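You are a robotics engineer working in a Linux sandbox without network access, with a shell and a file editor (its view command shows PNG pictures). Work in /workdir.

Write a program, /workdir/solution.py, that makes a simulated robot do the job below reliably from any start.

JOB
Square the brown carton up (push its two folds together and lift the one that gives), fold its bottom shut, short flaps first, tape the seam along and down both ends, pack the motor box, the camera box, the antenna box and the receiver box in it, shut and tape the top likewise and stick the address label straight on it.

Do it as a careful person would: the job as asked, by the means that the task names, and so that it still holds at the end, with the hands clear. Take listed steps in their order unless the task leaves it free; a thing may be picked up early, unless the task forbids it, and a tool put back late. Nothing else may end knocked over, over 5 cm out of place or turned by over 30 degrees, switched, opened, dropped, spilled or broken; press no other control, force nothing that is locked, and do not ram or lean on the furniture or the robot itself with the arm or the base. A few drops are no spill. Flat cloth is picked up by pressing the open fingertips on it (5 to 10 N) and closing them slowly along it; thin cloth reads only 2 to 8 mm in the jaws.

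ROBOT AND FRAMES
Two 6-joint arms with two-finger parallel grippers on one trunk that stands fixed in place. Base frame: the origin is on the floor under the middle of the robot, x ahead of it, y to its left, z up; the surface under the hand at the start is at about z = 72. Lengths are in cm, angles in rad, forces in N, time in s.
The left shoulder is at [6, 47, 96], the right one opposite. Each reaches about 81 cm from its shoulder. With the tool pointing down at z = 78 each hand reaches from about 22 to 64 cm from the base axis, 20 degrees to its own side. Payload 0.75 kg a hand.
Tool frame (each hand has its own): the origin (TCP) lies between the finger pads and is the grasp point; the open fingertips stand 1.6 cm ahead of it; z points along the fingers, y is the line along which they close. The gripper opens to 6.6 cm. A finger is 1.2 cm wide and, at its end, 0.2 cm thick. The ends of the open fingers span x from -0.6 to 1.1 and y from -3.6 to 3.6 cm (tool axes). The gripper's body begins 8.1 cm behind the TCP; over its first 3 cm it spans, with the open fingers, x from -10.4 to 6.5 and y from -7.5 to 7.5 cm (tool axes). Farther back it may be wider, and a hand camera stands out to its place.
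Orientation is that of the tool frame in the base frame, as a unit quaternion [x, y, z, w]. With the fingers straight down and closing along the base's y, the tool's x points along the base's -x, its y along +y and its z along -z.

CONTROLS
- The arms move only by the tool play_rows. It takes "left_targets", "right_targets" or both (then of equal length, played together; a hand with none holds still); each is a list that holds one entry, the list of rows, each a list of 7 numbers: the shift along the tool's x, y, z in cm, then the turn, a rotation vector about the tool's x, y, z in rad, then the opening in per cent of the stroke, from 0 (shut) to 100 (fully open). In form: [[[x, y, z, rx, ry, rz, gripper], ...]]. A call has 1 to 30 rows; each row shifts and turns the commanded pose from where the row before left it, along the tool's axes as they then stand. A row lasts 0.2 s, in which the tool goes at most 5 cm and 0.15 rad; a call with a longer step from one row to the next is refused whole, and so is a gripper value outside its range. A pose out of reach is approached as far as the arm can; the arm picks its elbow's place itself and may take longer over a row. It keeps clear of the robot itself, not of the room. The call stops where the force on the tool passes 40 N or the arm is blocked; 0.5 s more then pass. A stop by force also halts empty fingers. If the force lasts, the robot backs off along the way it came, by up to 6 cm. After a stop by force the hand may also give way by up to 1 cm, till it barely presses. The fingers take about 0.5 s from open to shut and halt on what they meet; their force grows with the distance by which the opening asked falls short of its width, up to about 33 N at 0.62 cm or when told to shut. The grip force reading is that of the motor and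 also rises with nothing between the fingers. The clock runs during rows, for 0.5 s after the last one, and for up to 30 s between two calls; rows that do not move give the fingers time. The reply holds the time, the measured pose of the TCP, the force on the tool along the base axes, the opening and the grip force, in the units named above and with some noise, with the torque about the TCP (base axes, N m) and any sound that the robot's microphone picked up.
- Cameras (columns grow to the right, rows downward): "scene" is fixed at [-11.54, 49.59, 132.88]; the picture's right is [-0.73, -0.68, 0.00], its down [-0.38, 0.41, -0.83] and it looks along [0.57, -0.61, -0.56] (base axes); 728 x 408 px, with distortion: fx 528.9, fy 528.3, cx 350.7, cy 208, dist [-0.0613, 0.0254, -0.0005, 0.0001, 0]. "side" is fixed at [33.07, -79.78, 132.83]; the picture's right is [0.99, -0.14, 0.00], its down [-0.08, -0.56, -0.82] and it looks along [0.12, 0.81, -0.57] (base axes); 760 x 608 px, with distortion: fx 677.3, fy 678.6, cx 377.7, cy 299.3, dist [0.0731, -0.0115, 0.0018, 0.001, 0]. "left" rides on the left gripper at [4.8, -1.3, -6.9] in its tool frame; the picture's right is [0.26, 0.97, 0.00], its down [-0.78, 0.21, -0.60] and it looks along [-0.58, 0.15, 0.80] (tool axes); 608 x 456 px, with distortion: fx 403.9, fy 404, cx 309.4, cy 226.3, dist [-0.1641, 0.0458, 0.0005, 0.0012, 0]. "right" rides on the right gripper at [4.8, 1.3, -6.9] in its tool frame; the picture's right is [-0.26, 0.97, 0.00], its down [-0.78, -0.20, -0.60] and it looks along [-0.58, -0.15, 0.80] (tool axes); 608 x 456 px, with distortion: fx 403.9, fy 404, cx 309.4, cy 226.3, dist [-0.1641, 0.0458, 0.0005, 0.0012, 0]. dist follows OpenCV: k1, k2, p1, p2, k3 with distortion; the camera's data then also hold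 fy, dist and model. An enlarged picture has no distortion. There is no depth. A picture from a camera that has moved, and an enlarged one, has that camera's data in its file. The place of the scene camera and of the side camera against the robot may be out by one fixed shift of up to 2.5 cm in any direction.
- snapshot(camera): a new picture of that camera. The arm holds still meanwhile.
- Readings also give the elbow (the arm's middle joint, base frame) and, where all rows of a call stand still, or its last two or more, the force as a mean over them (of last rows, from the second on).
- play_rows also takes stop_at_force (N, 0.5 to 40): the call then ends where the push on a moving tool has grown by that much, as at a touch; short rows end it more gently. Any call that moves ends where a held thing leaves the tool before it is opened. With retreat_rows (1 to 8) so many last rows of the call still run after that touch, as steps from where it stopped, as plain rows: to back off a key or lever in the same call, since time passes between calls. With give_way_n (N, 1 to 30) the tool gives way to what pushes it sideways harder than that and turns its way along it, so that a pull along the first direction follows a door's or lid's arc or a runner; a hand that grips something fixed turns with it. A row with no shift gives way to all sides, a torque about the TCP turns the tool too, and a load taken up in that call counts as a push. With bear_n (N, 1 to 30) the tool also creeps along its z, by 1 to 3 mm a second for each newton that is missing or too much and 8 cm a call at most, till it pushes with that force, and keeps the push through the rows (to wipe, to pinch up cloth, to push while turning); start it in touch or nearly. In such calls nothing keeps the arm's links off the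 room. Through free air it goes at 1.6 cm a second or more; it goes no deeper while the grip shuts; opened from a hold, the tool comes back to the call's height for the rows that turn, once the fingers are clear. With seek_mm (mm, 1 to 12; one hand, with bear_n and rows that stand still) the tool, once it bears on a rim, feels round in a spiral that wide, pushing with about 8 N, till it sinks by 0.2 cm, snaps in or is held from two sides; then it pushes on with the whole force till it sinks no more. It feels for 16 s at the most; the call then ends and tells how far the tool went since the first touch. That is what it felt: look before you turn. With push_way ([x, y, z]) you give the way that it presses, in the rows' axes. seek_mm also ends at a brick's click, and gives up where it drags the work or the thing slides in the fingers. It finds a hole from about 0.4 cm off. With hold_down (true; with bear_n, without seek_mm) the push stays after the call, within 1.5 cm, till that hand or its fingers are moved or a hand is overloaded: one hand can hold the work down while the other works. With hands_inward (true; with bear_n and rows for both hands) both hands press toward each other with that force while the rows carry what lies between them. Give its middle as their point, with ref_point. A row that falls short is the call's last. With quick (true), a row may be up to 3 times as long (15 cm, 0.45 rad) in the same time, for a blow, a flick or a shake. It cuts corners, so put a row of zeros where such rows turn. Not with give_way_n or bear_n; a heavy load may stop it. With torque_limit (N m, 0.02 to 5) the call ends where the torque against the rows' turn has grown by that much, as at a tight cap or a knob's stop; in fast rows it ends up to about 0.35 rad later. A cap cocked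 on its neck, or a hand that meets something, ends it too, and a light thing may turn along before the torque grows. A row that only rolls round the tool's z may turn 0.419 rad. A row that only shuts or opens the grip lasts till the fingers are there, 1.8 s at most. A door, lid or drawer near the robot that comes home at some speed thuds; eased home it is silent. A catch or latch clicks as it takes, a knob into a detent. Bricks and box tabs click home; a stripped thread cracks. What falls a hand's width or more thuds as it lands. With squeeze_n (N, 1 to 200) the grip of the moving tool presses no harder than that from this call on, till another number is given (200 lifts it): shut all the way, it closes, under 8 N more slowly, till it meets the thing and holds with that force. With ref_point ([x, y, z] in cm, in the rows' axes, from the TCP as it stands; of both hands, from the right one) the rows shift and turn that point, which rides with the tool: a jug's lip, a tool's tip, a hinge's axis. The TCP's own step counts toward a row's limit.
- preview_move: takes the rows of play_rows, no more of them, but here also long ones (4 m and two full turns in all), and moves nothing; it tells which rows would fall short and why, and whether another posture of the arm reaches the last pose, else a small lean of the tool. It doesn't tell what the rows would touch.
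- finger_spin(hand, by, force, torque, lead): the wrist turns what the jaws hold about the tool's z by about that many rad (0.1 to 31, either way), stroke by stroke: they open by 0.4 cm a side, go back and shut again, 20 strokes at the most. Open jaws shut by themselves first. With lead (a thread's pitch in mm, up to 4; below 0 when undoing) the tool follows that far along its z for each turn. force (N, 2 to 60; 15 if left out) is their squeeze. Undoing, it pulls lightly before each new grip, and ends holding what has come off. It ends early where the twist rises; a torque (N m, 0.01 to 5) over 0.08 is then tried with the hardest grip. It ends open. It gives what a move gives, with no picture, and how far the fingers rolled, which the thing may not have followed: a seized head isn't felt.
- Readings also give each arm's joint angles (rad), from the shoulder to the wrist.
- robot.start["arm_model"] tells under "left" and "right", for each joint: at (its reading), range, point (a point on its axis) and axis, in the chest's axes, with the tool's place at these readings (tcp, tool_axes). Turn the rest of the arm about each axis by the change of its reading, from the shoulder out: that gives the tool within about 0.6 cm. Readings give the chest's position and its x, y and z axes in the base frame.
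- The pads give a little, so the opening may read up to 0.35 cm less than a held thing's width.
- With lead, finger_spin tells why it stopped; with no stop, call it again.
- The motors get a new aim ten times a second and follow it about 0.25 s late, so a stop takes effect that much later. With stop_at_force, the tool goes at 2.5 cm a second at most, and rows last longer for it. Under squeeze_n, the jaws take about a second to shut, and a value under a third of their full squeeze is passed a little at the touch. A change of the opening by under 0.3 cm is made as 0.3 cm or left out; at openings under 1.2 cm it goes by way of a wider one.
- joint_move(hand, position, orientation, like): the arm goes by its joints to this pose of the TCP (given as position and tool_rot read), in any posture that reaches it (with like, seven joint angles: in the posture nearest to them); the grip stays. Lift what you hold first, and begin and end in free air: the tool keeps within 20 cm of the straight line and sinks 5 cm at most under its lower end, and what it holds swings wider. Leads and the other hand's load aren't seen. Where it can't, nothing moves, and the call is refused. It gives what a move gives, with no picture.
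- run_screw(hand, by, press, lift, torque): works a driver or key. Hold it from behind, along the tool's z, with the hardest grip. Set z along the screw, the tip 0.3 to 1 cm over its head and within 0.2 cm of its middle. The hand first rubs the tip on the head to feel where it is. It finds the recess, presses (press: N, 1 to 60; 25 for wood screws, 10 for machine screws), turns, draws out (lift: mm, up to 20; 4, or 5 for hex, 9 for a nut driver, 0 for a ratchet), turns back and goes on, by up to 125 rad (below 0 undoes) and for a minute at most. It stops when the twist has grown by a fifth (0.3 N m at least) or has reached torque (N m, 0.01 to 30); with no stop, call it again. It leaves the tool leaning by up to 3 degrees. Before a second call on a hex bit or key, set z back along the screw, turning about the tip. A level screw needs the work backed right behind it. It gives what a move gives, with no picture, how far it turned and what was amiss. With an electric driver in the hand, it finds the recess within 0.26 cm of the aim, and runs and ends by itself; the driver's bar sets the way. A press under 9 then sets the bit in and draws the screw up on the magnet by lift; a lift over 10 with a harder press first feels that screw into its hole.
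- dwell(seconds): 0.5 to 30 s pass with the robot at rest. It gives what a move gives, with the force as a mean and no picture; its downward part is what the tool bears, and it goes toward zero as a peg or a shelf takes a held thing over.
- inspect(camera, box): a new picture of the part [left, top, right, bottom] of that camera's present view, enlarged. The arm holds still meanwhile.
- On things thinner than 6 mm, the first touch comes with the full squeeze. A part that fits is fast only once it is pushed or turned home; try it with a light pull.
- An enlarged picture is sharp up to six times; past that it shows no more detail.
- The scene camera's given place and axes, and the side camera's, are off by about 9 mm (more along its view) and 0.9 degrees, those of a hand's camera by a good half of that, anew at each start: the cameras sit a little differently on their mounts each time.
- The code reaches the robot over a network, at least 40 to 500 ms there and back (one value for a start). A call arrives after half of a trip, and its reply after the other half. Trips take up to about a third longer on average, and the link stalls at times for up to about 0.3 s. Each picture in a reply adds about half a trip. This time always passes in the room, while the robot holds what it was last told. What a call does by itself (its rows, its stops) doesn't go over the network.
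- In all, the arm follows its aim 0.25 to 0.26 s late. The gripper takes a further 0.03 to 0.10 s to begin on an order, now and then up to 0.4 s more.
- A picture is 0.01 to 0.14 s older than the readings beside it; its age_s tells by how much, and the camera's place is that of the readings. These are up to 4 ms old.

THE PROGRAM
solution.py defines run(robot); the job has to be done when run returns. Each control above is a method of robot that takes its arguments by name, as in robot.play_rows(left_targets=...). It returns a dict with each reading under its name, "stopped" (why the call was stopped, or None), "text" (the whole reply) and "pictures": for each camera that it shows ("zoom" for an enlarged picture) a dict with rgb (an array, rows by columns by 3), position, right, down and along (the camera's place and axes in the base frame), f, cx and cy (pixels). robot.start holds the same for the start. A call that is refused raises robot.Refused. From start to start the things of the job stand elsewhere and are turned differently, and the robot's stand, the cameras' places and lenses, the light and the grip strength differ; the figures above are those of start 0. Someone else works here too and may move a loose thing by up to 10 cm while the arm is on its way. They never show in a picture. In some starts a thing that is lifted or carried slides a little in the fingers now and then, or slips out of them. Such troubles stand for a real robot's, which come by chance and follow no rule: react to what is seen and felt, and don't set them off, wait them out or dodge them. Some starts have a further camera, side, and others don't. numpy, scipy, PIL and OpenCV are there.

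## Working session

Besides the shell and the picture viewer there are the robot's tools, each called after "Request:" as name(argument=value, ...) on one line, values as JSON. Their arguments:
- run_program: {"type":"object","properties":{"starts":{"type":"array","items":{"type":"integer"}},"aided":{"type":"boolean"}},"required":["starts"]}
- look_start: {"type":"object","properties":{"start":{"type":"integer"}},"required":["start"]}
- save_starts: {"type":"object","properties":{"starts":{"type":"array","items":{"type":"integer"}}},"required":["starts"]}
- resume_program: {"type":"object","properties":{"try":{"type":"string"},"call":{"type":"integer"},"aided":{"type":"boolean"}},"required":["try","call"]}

Start 0 reads:
time_s: 0.0
left_position: [38.29, 16.44, 97.7]
left_tool_rot: [0.002, 1.0, 0.006, -0.006]
left_contact_force: [0.0, -0.6, 0.3]
left_wrist_torque: [-0.02, -0.01, 0.01]
left_width: 6.61
left_grasp_force: 0.0
left_joint angles: [0.757, 0.323, 0.0, 1.41, 0.0, 1.426, 0.752]
left_elbow: [17.02, 36.6, 122.49]
right_position: [32.37, -14.18, 105.67]
right_tool_rot: [-0.002, 1.0, -0.005, -0.004]
right_contact_force: [-0.2, -0.2, 0.1]
right_wrist_torque: [-0.01, -0.02, 0.0]
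right_width: 6.61
right_grasp_force: 0.0
right_joint angles: [0.895, 0.223, 0.0, 1.292, 0.0, 1.642, 0.89]
right_elbow: [13.8, -37.29, 123.9]
chest position: [-0.02, 0.02, 96.01]
chest axes: [[1.0, 0.0, 0.0], [0.0, 1.0, 0.0], [0.0, 0.0, 1.0]]
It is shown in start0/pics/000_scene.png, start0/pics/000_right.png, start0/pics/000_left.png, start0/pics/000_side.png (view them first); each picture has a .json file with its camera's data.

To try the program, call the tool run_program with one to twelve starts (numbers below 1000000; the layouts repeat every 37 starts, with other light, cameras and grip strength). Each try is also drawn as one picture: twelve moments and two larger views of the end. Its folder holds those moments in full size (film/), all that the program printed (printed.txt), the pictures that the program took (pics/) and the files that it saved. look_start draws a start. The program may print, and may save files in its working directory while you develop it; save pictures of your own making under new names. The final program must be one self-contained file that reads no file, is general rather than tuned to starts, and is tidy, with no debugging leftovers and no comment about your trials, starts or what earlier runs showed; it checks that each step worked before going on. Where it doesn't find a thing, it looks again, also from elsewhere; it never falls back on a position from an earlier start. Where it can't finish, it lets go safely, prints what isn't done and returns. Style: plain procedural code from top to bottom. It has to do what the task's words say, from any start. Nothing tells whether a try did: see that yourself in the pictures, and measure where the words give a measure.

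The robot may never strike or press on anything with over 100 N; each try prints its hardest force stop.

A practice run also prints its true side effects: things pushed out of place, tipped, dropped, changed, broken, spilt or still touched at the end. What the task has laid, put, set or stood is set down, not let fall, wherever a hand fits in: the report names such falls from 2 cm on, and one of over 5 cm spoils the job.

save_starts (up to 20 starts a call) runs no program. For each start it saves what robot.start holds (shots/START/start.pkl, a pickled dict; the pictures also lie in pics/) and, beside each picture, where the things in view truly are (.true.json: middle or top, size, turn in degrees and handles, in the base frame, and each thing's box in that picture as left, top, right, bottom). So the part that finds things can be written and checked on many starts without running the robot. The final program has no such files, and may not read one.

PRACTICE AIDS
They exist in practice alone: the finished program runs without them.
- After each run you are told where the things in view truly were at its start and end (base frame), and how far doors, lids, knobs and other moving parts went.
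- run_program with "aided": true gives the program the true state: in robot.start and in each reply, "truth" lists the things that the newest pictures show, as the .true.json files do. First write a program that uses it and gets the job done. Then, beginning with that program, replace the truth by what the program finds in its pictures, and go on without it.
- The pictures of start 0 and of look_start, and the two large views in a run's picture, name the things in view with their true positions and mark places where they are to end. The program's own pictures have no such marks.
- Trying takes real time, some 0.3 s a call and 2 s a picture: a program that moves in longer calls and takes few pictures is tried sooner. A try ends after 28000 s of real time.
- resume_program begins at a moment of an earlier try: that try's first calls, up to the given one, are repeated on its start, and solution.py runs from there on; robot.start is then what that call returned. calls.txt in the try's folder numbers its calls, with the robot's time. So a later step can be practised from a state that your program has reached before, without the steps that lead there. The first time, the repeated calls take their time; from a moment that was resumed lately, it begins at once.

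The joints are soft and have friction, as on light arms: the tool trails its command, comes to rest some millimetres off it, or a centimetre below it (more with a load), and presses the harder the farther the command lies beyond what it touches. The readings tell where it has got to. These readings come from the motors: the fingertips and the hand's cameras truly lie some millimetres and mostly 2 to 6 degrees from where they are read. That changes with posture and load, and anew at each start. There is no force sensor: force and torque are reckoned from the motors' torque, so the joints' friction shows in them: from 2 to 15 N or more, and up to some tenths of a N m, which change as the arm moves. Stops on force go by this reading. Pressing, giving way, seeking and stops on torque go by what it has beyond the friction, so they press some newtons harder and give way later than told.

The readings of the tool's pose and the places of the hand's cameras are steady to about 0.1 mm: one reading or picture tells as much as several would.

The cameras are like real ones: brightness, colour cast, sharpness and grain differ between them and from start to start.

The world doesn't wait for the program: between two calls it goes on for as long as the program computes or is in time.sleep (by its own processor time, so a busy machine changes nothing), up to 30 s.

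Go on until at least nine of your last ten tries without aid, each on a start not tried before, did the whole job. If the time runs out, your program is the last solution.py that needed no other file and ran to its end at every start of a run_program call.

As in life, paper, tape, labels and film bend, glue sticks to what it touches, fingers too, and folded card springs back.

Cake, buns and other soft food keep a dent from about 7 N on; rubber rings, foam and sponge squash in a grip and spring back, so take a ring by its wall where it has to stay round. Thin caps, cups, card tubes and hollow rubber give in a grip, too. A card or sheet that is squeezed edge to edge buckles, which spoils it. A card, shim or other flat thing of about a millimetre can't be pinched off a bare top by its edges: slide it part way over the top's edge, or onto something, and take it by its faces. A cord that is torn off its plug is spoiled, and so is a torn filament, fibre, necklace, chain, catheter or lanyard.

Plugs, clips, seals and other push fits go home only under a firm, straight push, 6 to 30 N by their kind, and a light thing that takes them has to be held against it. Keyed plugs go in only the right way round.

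```bash
cd /workdir; ls -laR . | head -50; cat start0/pics/*.json; nproc; free -g; python3 -c "import cv2, scipy, numpy; print(cv2.__version__, scipy.__version__, numpy.__version__)"; pip list 2>/dev/null
```

```text
.:
total 16
drwxr-xr-x  4 agent agent 4096 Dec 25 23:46 .
drwxr-xr-x 22 root  root  4096 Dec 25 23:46 ..
drwxr-xr-x  2 agent agent 4096 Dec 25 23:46 pics
drwxr-xr-x  3 agent agent 4096 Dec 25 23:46 start0

./pics:
total 8
drwxr-xr-x 2 agent agent 4096 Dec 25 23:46 .
drwxr-xr-x 4 agent agent 4096 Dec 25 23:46 ..

./start0:
total 12
drwxr-xr-x 3 agent agent 4096 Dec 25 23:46 .
drwxr-xr-x 4 agent agent 4096 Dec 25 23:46 ..
drwxr-xr-x 2 agent agent 4096 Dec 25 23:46 pics

./start0/pics:
total 1836
drwxr-xr-x 2 agent agent   4096 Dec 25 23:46 .
drwxr-xr-x 3 agent agent   4096 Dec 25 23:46 ..
-rw-r--r-- 1 agent agent    274 Jan  1  1970 000_left.json
-rw-r--r-- 1 agent agent 353721 Jan  1  1970 000_left.png
-rw-r--r-- 1 agent agent    275 Jan  1  1970 000_right.json
-rw-r--r-- 1 agent agent 340299 Jan  1  1970 000_right.png
-rw-r--r-- 1 agent agent    275 Jan  1  1970 000_scene.json
-rw-r--r-- 1 agent agent 427221 Jan  1  1970 000_scene.png
-rw-r--r-- 1 agent agent    272 Jan  1  1970 000_side.json
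-rw-r--r-- 1 agent agent 722512 Jan  1  1970 000_side.png
{"position": [33.61, 15.19, 104.69], "right": [-0.2523, 0.9675, 0.0153], "down": [0.7834, 0.1949, 0.5903], "along": [0.5681, 0.1609, -0.8071], "f": 403.9, "cx": 309.4, "cy": 226.3, "fy": 404.0, "dist": [-0.1641, 0.0458, 0.0005, 0.0012, 0], "model": "radial", "age_s": 0.117}{"position": [27.55, -12.83, 112.6], "right": [0.2523, 0.9676, -0.0116], "down": [0.7812, -0.1966, 0.5925], "along": [0.571, -0.1586, -0.8055], "f": 403.9, "cx": 309.4, "cy": 226.3, "fy": 404.0, "dist": [-0.1641, 0.0458, 0.0005, 0.0012, 0], "model": "radial", "age_s": 0.142}{"position": [-11.54, 49.59, 132.88], "right": [-0.7309, -0.6825, 0.0], "down": [-0.3788, 0.4057, -0.8318], "along": [0.5677, -0.608, -0.555], "f": 528.9, "cx": 350.7, "cy": 208.0, "fy": 528.3, "dist": [-0.0613, 0.0254, -0.0005, 0.0001, 0], "model": "radial", "age_s": 0.119}{"position": [33.07, -79.78, 132.83], "right": [0.9898, -0.1422, 0.0], "down": [-0.0809, -0.563, -0.8225], "along": [0.117, 0.8141, -0.5688], "f": 677.3, "cx": 377.7, "cy": 299.3, "fy": 678.6, "dist": [0.0731, -0.0115, 0.0018, 0.001, 0], "model": "radial", "age_s": 0.129}2
               total        used        free      shared  buff/cache   available
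Mem:               3           0           3           0           0           3
Swap:              0           0           0
4.12.0 1.16.1 2.3.5
```

View /workdir/start0/pics/000_scene.png

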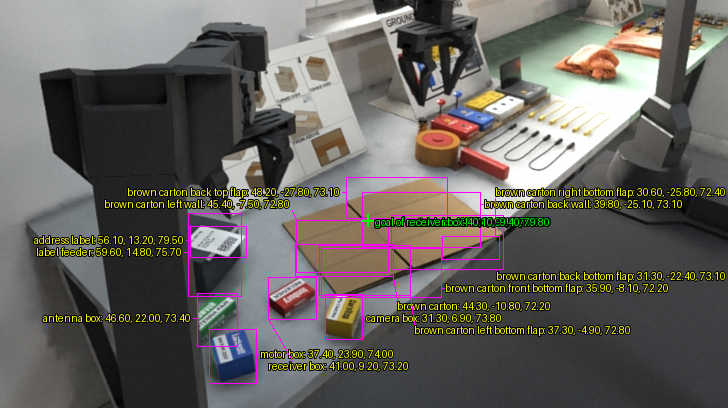

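View /workdir/start0/pics/000_side.png

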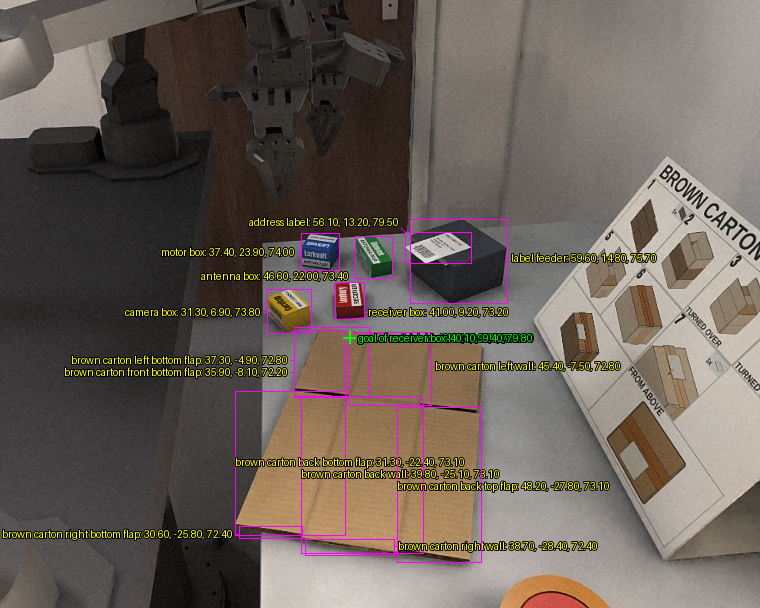

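View /workdir/start0/pics/000_left.png

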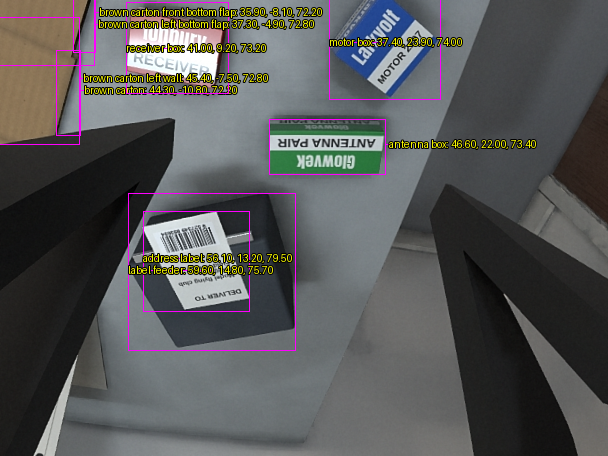

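View /workdir/start0/pics/000_right.png

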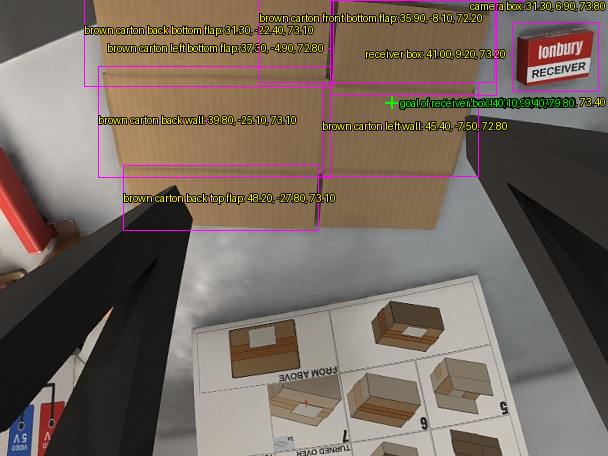

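Request:
save_starts(starts=[0,1,2,3,4,5,6,7,8,9,10,11,12,13,14,15,16,17,18,19])

```text
shots/0: start.pkl, pics/000_scene.true.json, pics/000_right.true.json, pics/000_left.true.json, pics/000_side.true.json
shots/1: start.pkl, pics/000_scene.true.json, pics/000_right.true.json, pics/000_left.true.json, pics/000_side.true.json
shots/2: start.pkl, pics/000_scene.true.json, pics/000_right.true.json, pics/000_left.true.json, pics/000_side.true.json
shots/3: start.pkl, pics/000_scene.true.json, pics/000_right.true.json, pics/000_left.true.json, pics/000_side.true.json
shots/4: start.pkl, pics/000_scene.true.json, pics/000_right.true.json, pics/000_left.true.json, pics/000_side.true.json
shots/5: start.pkl, pics/000_scene.true.json, pics/000_right.true.json, pics/000_left.true.json, pics/000_side.true.json
shots/6: start.pkl, pics/000_scene.true.json, pics/000_right.true.json, pics/000_left.true.json, pics/000_side.true.json
shots/7: start.pkl, pics/000_scene.true.json, pics/000_right.true.json, pics/000_left.true.json, pics/000_side.true.json
shots/8: start.pkl, pics/000_scene.true.json, pics/000_right.true.json, pics/000_left.true.json, pics/000_side.true.json
shots/9: start.pkl, pics/000_scene.true.json, pics/000_right.true.json, pics/000_left.true.json, pics/000_side.true.json
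shots/10: start.pkl, pics/000_scene.true.json, pics/000_right.true.json, pics/000_left.true.json, pics/000_side.true.json
shots/11: start.pkl, pics/000_scene.true.json, pics/000_right.true.json, pics/000_left.true.json, pics/000_side.true.json
shots/12: start.pkl, pics/000_scene.true.json, pics/000_right.true.json, pics/000_left.true.json, pics/000_side.true.json
shots/13: start.pkl, pics/000_scene.true.json, pics/000_right.true.json, pics/000_left.true.json, pics/000_side.true.json
shots/14: start.pkl, pics/000_scene.true.json, pics/000_right.true.json, pics/000_left.true.json, pics/000_side.true.json
shots/15: start.pkl, pics/000_scene.true.json, pics/000_right.true.json, pics/000_left.true.json, pics/000_side.true.json
shots/16: start.pkl, pics/000_scene.true.json, pics/000_right.true.json, pics/000_left.true.json, pics/000_side.true.json
shots/17: start.pkl, pics/000_scene.true.json, pics/000_right.true.json, pics/000_left.true.json, pics/000_side.true.json
shots/18: start.pkl, pics/000_scene.true.json, pics/000_right.true.json, pics/000_left.true.json, pics/000_side.true.json
shots/19: start.pkl, pics/000_scene.true.json, pics/000_right.true.json, pics/000_left.true.json, pics/000_side.true.json
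```

Request:
save_starts(starts=[20,21,22,23,24,25,26,27,28,29,30,31,32,33,34,35,36])

```text
shots/20: start.pkl, pics/000_scene.true.json, pics/000_right.true.json, pics/000_left.true.json, pics/000_side.true.json
shots/21: start.pkl, pics/000_scene.true.json, pics/000_right.true.json, pics/000_left.true.json, pics/000_side.true.json
shots/22: start.pkl, pics/000_scene.true.json, pics/000_right.true.json, pics/000_left.true.json, pics/000_side.true.json
shots/23: start.pkl, pics/000_scene.true.json, pics/000_right.true.json, pics/000_left.true.json, pics/000_side.true.json
shots/24: start.pkl, pics/000_scene.true.json, pics/000_right.true.json, pics/000_left.true.json, pics/000_side.true.json
shots/25: start.pkl, pics/000_scene.true.json, pics/000_right.true.json, pics/000_left.true.json, pics/000_side.true.json
shots/26: start.pkl, pics/000_scene.true.json, pics/000_right.true.json, pics/000_left.true.json, pics/000_side.true.json
shots/27: start.pkl, pics/000_scene.true.json, pics/000_right.true.json, pics/000_left.true.json, pics/000_side.true.json
shots/28: start.pkl, pics/000_scene.true.json, pics/000_right.true.json, pics/000_left.true.json, pics/000_side.true.json
shots/29: start.pkl, pics/000_scene.true.json, pics/000_right.true.json, pics/000_left.true.json, pics/000_side.true.json
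shots/30: start.pkl, pics/000_scene.true.json, pics/000_right.true.json, pics/000_left.true.json, pics/000_side.true.json
shots/31: start.pkl, pics/000_scene.true.json, pics/000_right.true.json, pics/000_left.true.json, pics/000_side.true.json
shots/32: start.pkl, pics/000_scene.true.json, pics/000_right.true.json, pics/000_left.true.json, pics/000_side.true.json
shots/33: start.pkl, pics/000_scene.true.json, pics/000_right.true.json, pics/000_left.true.json, pics/000_side.true.json
shots/34: start.pkl, pics/000_scene.true.json, pics/000_right.true.json, pics/000_left.true.json, pics/000_side.true.json
shots/35: start.pkl, pics/000_scene.true.json, pics/000_right.true.json, pics/000_left.true.json, pics/000_side.true.json
shots/36: start.pkl, pics/000_scene.true.json, pics/000_right.true.json, pics/000_left.true.json, pics/000_side.true.json
```

```bash
cd /workdir; ls shots/0 shots/0/pics; cat shots/0/pics/000_scene.true.json; echo; cat shots/0/pics/000_side.true.json; python3 -c "
import pickle
d=pickle.load(open('shots/0/start.pkl','rb'))
for k,v in d.items():
    if k=='pictures':
        for c,p in v.items(): print(c,{a:(b.shape if a=='rgb' else b) for a,b in p.items()})
    else: print(k,':',v)
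"
```

```text
shots/0:
pics
start.pkl

shots/0/pics:
000_left.json
000_left.png
000_left.true.json
000_right.json
000_right.png
000_right.true.json
000_scene.json
000_scene.png
000_scene.true.json
000_side.json
000_side.png
000_side.true.json
{"time_s": 0.0, "things": [{"name": "brown carton", "centre": [44.3, -10.8, 72.2], "size": [22.0, 10.1, 0.4], "yaw": -108.0, "tilt": 0, "foot_top_z": [72.0, 72.3], "box": [295, 244, 393, 276]}, {"name": "motor box", "centre": [37.4, 23.9, 74.0], "size": [5.2, 5.2, 4.0], "yaw": 157.0, "tilt": 0, "foot_top_z": [72.0, 76.0], "box": [209, 329, 256, 383]}, {"name": "brown carton inside", "top": [40.1, -9.4, 79.8], "size": [20.8, 13.8], "yaw": -108.0}, {"name": "camera box", "centre": [31.3, 6.9, 73.8], "size": [5.6, 4.4, 3.6], "yaw": 117.0, "tilt": 0, "foot_top_z": [72.0, 75.6], "box": [325, 294, 362, 339]}, {"name": "antenna box", "centre": [46.6, 22.0, 73.4], "size": [9.2, 3.8, 2.8], "yaw": -79.0, "tilt": 0, "foot_top_z": [72.0, 74.8], "box": [197, 293, 237, 346]}, {"name": "receiver box", "centre": [41.0, 9.2, 73.2], "size": [6.6, 4.4, 2.4], "yaw": 88.0, "tilt": 0, "foot_top_z": [72.0, 74.4], "box": [268, 277, 316, 319]}, {"name": "address label", "centre": [56.1, 13.2, 79.5], "size": [6.0, 9.0, 0.0], "yaw": -66.0, "tilt": 0, "foot_top_z": [79.4, 79.6], "box": [190, 226, 246, 257]}, {"name": "label feeder", "centre": [59.6, 14.8, 75.7], "size": [12.0, 11.8, 7.5], "yaw": -66.0, "tilt": 0, "foot_top_z": [72.0, 79.5], "box": [188, 213, 241, 296]}, {"name": "brown carton left bottom flap", "centre": [37.3, -4.9, 72.8], "handles": [[33.8, -6.2, 72.9]], "moves": "turns", "axis": [-0.31, -0.95, 0.03], "pivot": [41.0, -6.0, 72.8], "now": 0.0, "shut_open": [90.0, 0.0], "box": [319, 245, 410, 295]}, {"name": "brown carton back bottom flap", "centre":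 [31.3, -22.4, 73.1], "handles": [[27.4, -24.8, 73.1]], "moves": "turns", "axis": [-0.31, -0.95, 0.0], "pivot": [34.9, -23.5, 73.1], "now": 0.0, "shut_open": [90.0, 0.0], "box": [391, 215, 503, 269]}, {"name": "brown carton front bottom flap", "centre": [35.9, -8.1, 72.2], "handles": [[34.2, -3.8, 72.2]], "moves": "turns", "axis": [0.31, 0.95, 0.0], "pivot": [39.5, -9.3, 72.2], "now": 0.0, "shut_open": [90.0, 0.0], "box": [321, 248, 441, 297]}, {"name": "brown carton back wall", "centre": [39.8, -25.1, 73.1], "moves": "turns", "axis": [-0.95, 0.31, 0.0], "pivot": [36.4, -35.5, 72.9], "now": 178.0, "shut_open": [90.0, 0.0], "box": [362, 192, 480, 247]}, {"name": "brown carton right bottom flap", "centre": [30.6, -25.8, 72.4], "handles": [[28.5, -22.6, 72.4]], "moves": "turns", "axis": [0.31, 0.95, -0.03], "pivot": [34.2, -27.0, 72.4], "now": -0.0, "shut_open": [90.0, 0.0], "box": [442, 236, 499, 259]}, {"name": "brown carton left wall", "centre": [45.4, -7.5, 72.8], "moves": "turns", "axis": [-0.95, 0.31, 0.0], "pivot": [43.1, -14.6, 72.9], "now": 2.0, "shut_open": [90.0, 0.0], "box": [296, 220, 388, 272]}, {"name": "brown carton right wall", "centre": [38.7, -28.4, 72.4], "moves": "turns", "axis": [-0.95, 0.31, 0.0], "pivot": [41.0, -21.3, 72.3], "now": 2.0, "shut_open": [90.0, 0.0]}, {"name": "brown carton back top flap", "centre": [48.2, -27.8, 73.1], "handles": [[51.0, -28.7, 73.1]], "moves": "turns", "axis": [0.31, 0.95, 0.0], "pivot": [44.6, -26.6, 73.1], "now": 0.0, "shut_open": [90.0, 0.0], "box": [346, 177, 447, 218]}]}
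{"time_s": 0.0, "things": [{"name": "brown carton", "centre": [44.3, -10.8, 72.2], "size": [22.0, 10.1, 0.4], "yaw": -108.0, "tilt": 0, "foot_top_z": [72.0, 72.3]}, {"name": "motor box", "centre": [37.4, 23.9, 74.0], "size": [5.2, 5.2, 4.0], "yaw": 157.0, "tilt": 0, "foot_top_z": [72.0, 76.0], "box": [301, 233, 339, 270]}, {"name": "brown carton inside", "top": [40.1, -9.4, 79.8], "size": [20.8, 13.8], "yaw": -108.0}, {"name": "camera box", "centre": [31.3, 6.9, 73.8], "size": [5.6, 4.4, 3.6], "yaw": 117.0, "tilt": 0, "foot_top_z": [72.0, 75.6], "box": [267, 289, 311, 333]}, {"name": "antenna box", "centre": [46.6, 22.0, 73.4], "size": [9.2, 3.8, 2.8], "yaw": -79.0, "tilt": 0, "foot_top_z": [72.0, 74.8], "box": [355, 236, 392, 278]}, {"name": "receiver box", "centre": [41.0, 9.2, 73.2], "size": [6.6, 4.4, 2.4], "yaw": 88.0, "tilt": 0, "foot_top_z": [72.0, 74.4], "box": [335, 282, 364, 319]}, {"name": "address label", "centre": [56.1, 13.2, 79.5], "size": [6.0, 9.0, 0.0], "yaw": -66.0, "tilt": 0, "foot_top_z": [79.4, 79.6], "box": [405, 232, 471, 263]}, {"name": "label feeder", "centre": [59.6, 14.8, 75.7], "size": [12.0, 11.8, 7.5], "yaw": -66.0, "tilt": 0, "foot_top_z": [72.0, 79.5], "box": [410, 219, 507, 303]}, {"name": "brown carton left bottom flap", "centre": [37.3, -4.9, 72.8], "handles": [[33.8, -6.2, 72.9]], "moves": "turns", "axis": [-0.31, -0.95, 0.03], "pivot": [41.0, -6.0, 72.8], "now": 0.0, "shut_open": [90.0, 0.0], "box": [294, 327, 369, 396]}, {"name": "brown carton back bottom flap", "centre": [31.3, -22.4, 73.1], "handles": [[27.4, -24.8, 73.1]], "moves": "turns", "axis": [-0.31, -0.95, 0.0], "pivot": [34.9, -23.5, 73.1], "now": 0.0, "shut_open": [90.0, 0.0], "box": [235, 391, 345, 535]}, {"name": "brown carton front bottom flap", "centre": [35.9, -8.1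, 72.2], "handles": [[34.2, -3.8, 72.2]], "moves": "turns", "axis": [0.31, 0.95, 0.0], "pivot": [39.5, -9.3, 72.2], "now": 0.0, "shut_open": [90.0, 0.0], "box": [294, 330, 345, 397]}, {"name": "brown carton back wall", "centre": [39.8, -25.1, 73.1], "moves": "turns", "axis": [-0.95, 0.31, 0.0], "pivot": [36.4, -35.5, 72.9], "now": 178.0, "shut_open": [90.0, 0.0], "box": [301, 396, 423, 553]}, {"name": "brown carton right bottom flap", "centre": [30.6, -25.8, 72.4], "handles": [[28.5, -22.6, 72.4]], "moves": "turns", "axis": [0.31, 0.95, -0.03], "pivot": [34.2, -27.0, 72.4], "now": -0.0, "shut_open": [90.0, 0.0], "box": [239, 526, 302, 538]}, {"name": "brown carton left wall", "centre": [45.4, -7.5, 72.8], "moves": "turns", "axis": [-0.95, 0.31, 0.0], "pivot": [43.1, -14.6, 72.9], "now": 2.0, "shut_open": [90.0, 0.0], "box": [349, 332, 431, 405]}, {"name": "brown carton right wall", "centre": [38.7, -28.4, 72.4], "moves": "turns", "axis": [-0.95, 0.31, 0.0], "pivot": [41.0, -21.3, 72.3], "now": 2.0, "shut_open": [90.0, 0.0], "box": [305, 539, 394, 555]}, {"name": "brown carton back top flap", "centre": [48.2, -27.8, 73.1], "handles": [[51.0, -28.7, 73.1]], "moves": "turns", "axis": [0.31, 0.95, 0.0], "pivot": [44.6, -26.6, 73.1], "now": 0.0, "shut_open": [90.0, 0.0], "box": [397, 407, 481, 562]}]}stopped : None
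text : time_s: 0.0
left_position: [38.29, 16.44, 97.7]
left_tool_rot: [0.002, 1.0, 0.006, -0.006]
left_contact_force: [0.0, -0.6, 0.3]
left_wrist_torque: [-0.02, -0.01, 0.01]
left_width: 6.61
left_grasp_force: 0.0
left_joint angles: [0.757, 0.323, 0.0, 1.41, 0.0, 1.426, 0.752]
left_elbow: [17.02, 36.6, 122.49]
right_position: [32.37, -14.18, 105.67]
right_tool_rot: [-0.002, 1.0, -0.005, -0.004]
right_contact_force: [-0.2, -0.2, 0.1]
right_wrist_torque: [-0.01, -0.02, 0.0]
right_width: 6.61
right_grasp_force: 0.0
right_joint angles: [0.895, 0.223, 0.0, 1.292, 0.0, 1.642, 0.89]
right_elbow: [13.8, -37.29, 123.9]
chest position: [-0.02, 0.02, 96.01]
chest axes: [[1.0, 0.0, 0.0], [0.0, 1.0, 0.0], [0.0, 0.0, 1.0]]
time_s : 0.0
left_position : [38.29, 16.44, 97.7]
left_tool_rot : [0.002, 1.0, 0.006, -0.006]
left_contact_force : [0.0, -0.6, 0.3]
left_wrist_torque : [-0.02, -0.01, 0.01]
left_width : 6.61
left_grasp_force : 0.0
left_joint angles : [0.757, 0.323, 0.0, 1.41, 0.0, 1.426, 0.752]
left_elbow : [17.02, 36.6, 122.49]
right_position : [32.37, -14.18, 105.67]
right_tool_rot : [-0.002, 1.0, -0.005, -0.004]
right_contact_force : [-0.2, -0.2, 0.1]
right_wrist_torque : [-0.01, -0.02, 0.0]
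right_width : 6.61
right_grasp_force : 0.0
right_joint angles : [0.895, 0.223, 0.0, 1.292, 0.0, 1.642, 0.89]
right_elbow : [13.8, -37.29, 123.9]
chest position : [-0.02, 0.02, 96.01]
chest axes : [[1.0, 0.0, 0.0], [0.0, 1.0, 0.0], [0.0, 0.0, 1.0]]
scene {'position': array([-11.54,  49.59, 132.88]), 'right': array([-0.7309, -0.6825,  0.    ]), 'down': array([-0.3788,  0.4057, -0.8318]), 'along': array([ 0.5677, -0.608 , -0.555 ]), 'f': 528.9, 'cx': 350.7, 'cy': 208.0, 'fy': 528.3, 'dist': array([-0.0613,  0.0254, -0.0005,  0.0001,  0.    ]), 'model': 'radial', 'age_s': 0.119, 'rgb': (408, 728, 3)}
right {'position': array([ 27.55, -12.83, 112.6 ]), 'right': array([ 0.2523,  0.9676, -0.0116]), 'down': array([ 0.7812, -0.1966,  0.5925]), 'along': array([ 0.571 , -0.1586, -0.8055]), 'f': 403.9, 'cx': 309.4, 'cy': 226.3, 'fy': 404.0, 'dist': array([-0.1641,  0.0458,  0.0005,  0.0012,  0.    ]), 'model': 'radial', 'age_s': 0.142, 'rgb': (456, 608, 3)}
left {'position': array([ 33.61,  15.19, 104.69]), 'right': array([-0.2523,  0.9675,  0.0153]), 'down': array([0.7834, 0.1949, 0.5903]), 'along': array([ 0.5681,  0.1609, -0.8071]), 'f': 403.9, 'cx': 309.4, 'cy': 226.3, 'fy': 404.0, 'dist': array([-0.1641,  0.0458,  0.0005,  0.0012,  0.    ]), 'model': 'radial', 'age_s': 0.117, 'rgb': (456, 608, 3)}
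side {'position': array([ 33.07, -79.78, 132.83]), 'right': array([ 0.9898, -0.1422,  0.    ]), 'down': array([-0.0809, -0.563 , -0.8225]), 'along': array([ 0.117 ,  0.8141, -0.5688]), 'f': 677.3, 'cx': 377.7, 'cy': 299.3, 'fy': 678.6, 'dist': array([ 0.0731, -0.0115,  0.0018,  0.001 ,  0.    ]), 'model': 'radial', 'age_s': 0.129, 'rgb': (608, 760, 3)}
arm_model : {'left': {'at': [0.7573, 0.32358, 0.0, 1.41005, 0.00017, 1.42524, 0.75311], 'range': [[-3.05433, 3.05433], [-1.81514, 1.22173], [0.0, 0.0], [0.03491, 3.10669], [-3.05433, 3.05433], [-1.8326, 2.19911], [-3.05433, 3.05433]], 'point': [[6.0, 47.0, -4.81], [6.0, 47.0, 0.0], [6.0, 47.0, 0.0], [17.03, 36.57, 26.55], [31.38, 23.01, 23.3], [38.55, 16.23, 21.68], [38.41, 16.35, 11.21]], 'axis': [[0.0, 0.0, -1.0], [0.687, 0.7266, 0.0], [0.0, 0.0, 0.0], [0.687, 0.7266, 0.0], [-0.717, 0.6779, 0.1622], [0.687, 0.7267, -0.0002], [0.0128, -0.0118, 0.9998]], 'slides': [False, False, False, False, False, False, False], 'tcp': [38.3, 16.46, 1.71], 'tool_axes': [[-0.9999, 0.0034, 0.012], [0.0036, 0.9999, 0.0117], [-0.012, 0.0118, -0.9999]]}, 'right': {'at': [0.89448, 0.22288, 0.0, 1.29119, 0.00017, 1.64166, 0.88977], 'range': [[-3.05433, 3.05433], [-1.81514, 1.22173], [0.0, 0.0], [0.03491, 3.10669], [-3.05433, 3.05433], [-1.8326, 2.19911], [-3.05433, 3.05433]], 'point': [[6.0, -47.0, -4.8], [6.0, -47.0, 0.0], [6.0, -47.0, 0.0], [13.79, -37.3, 27.94], [26.28, -21.73, 29.07], [32.53, -13.94, 29.64], [32.44, -14.05, 19.17]], 'axis': [[0.0, 0.0, 1.0], [-0.7799, 0.6259, 0.0], [0.0, 0.0, 0.0], [-0.7799, 0.6259, 0.0], [0.6249, 0.7787, 0.0566], [-0.7799, 0.6259, 0.0002], [-0.0091, -0.011, -0.9999]], 'slides': [False, False, False, False, False, False, False], 'tcp': [32.36, -14.16, 9.67], 'tool_axes': [[-1.0, -0.0039, 0.0083], [-0.004, 0.9999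, -0.0109], [-0.0083, -0.011, -0.9999]]}}
```

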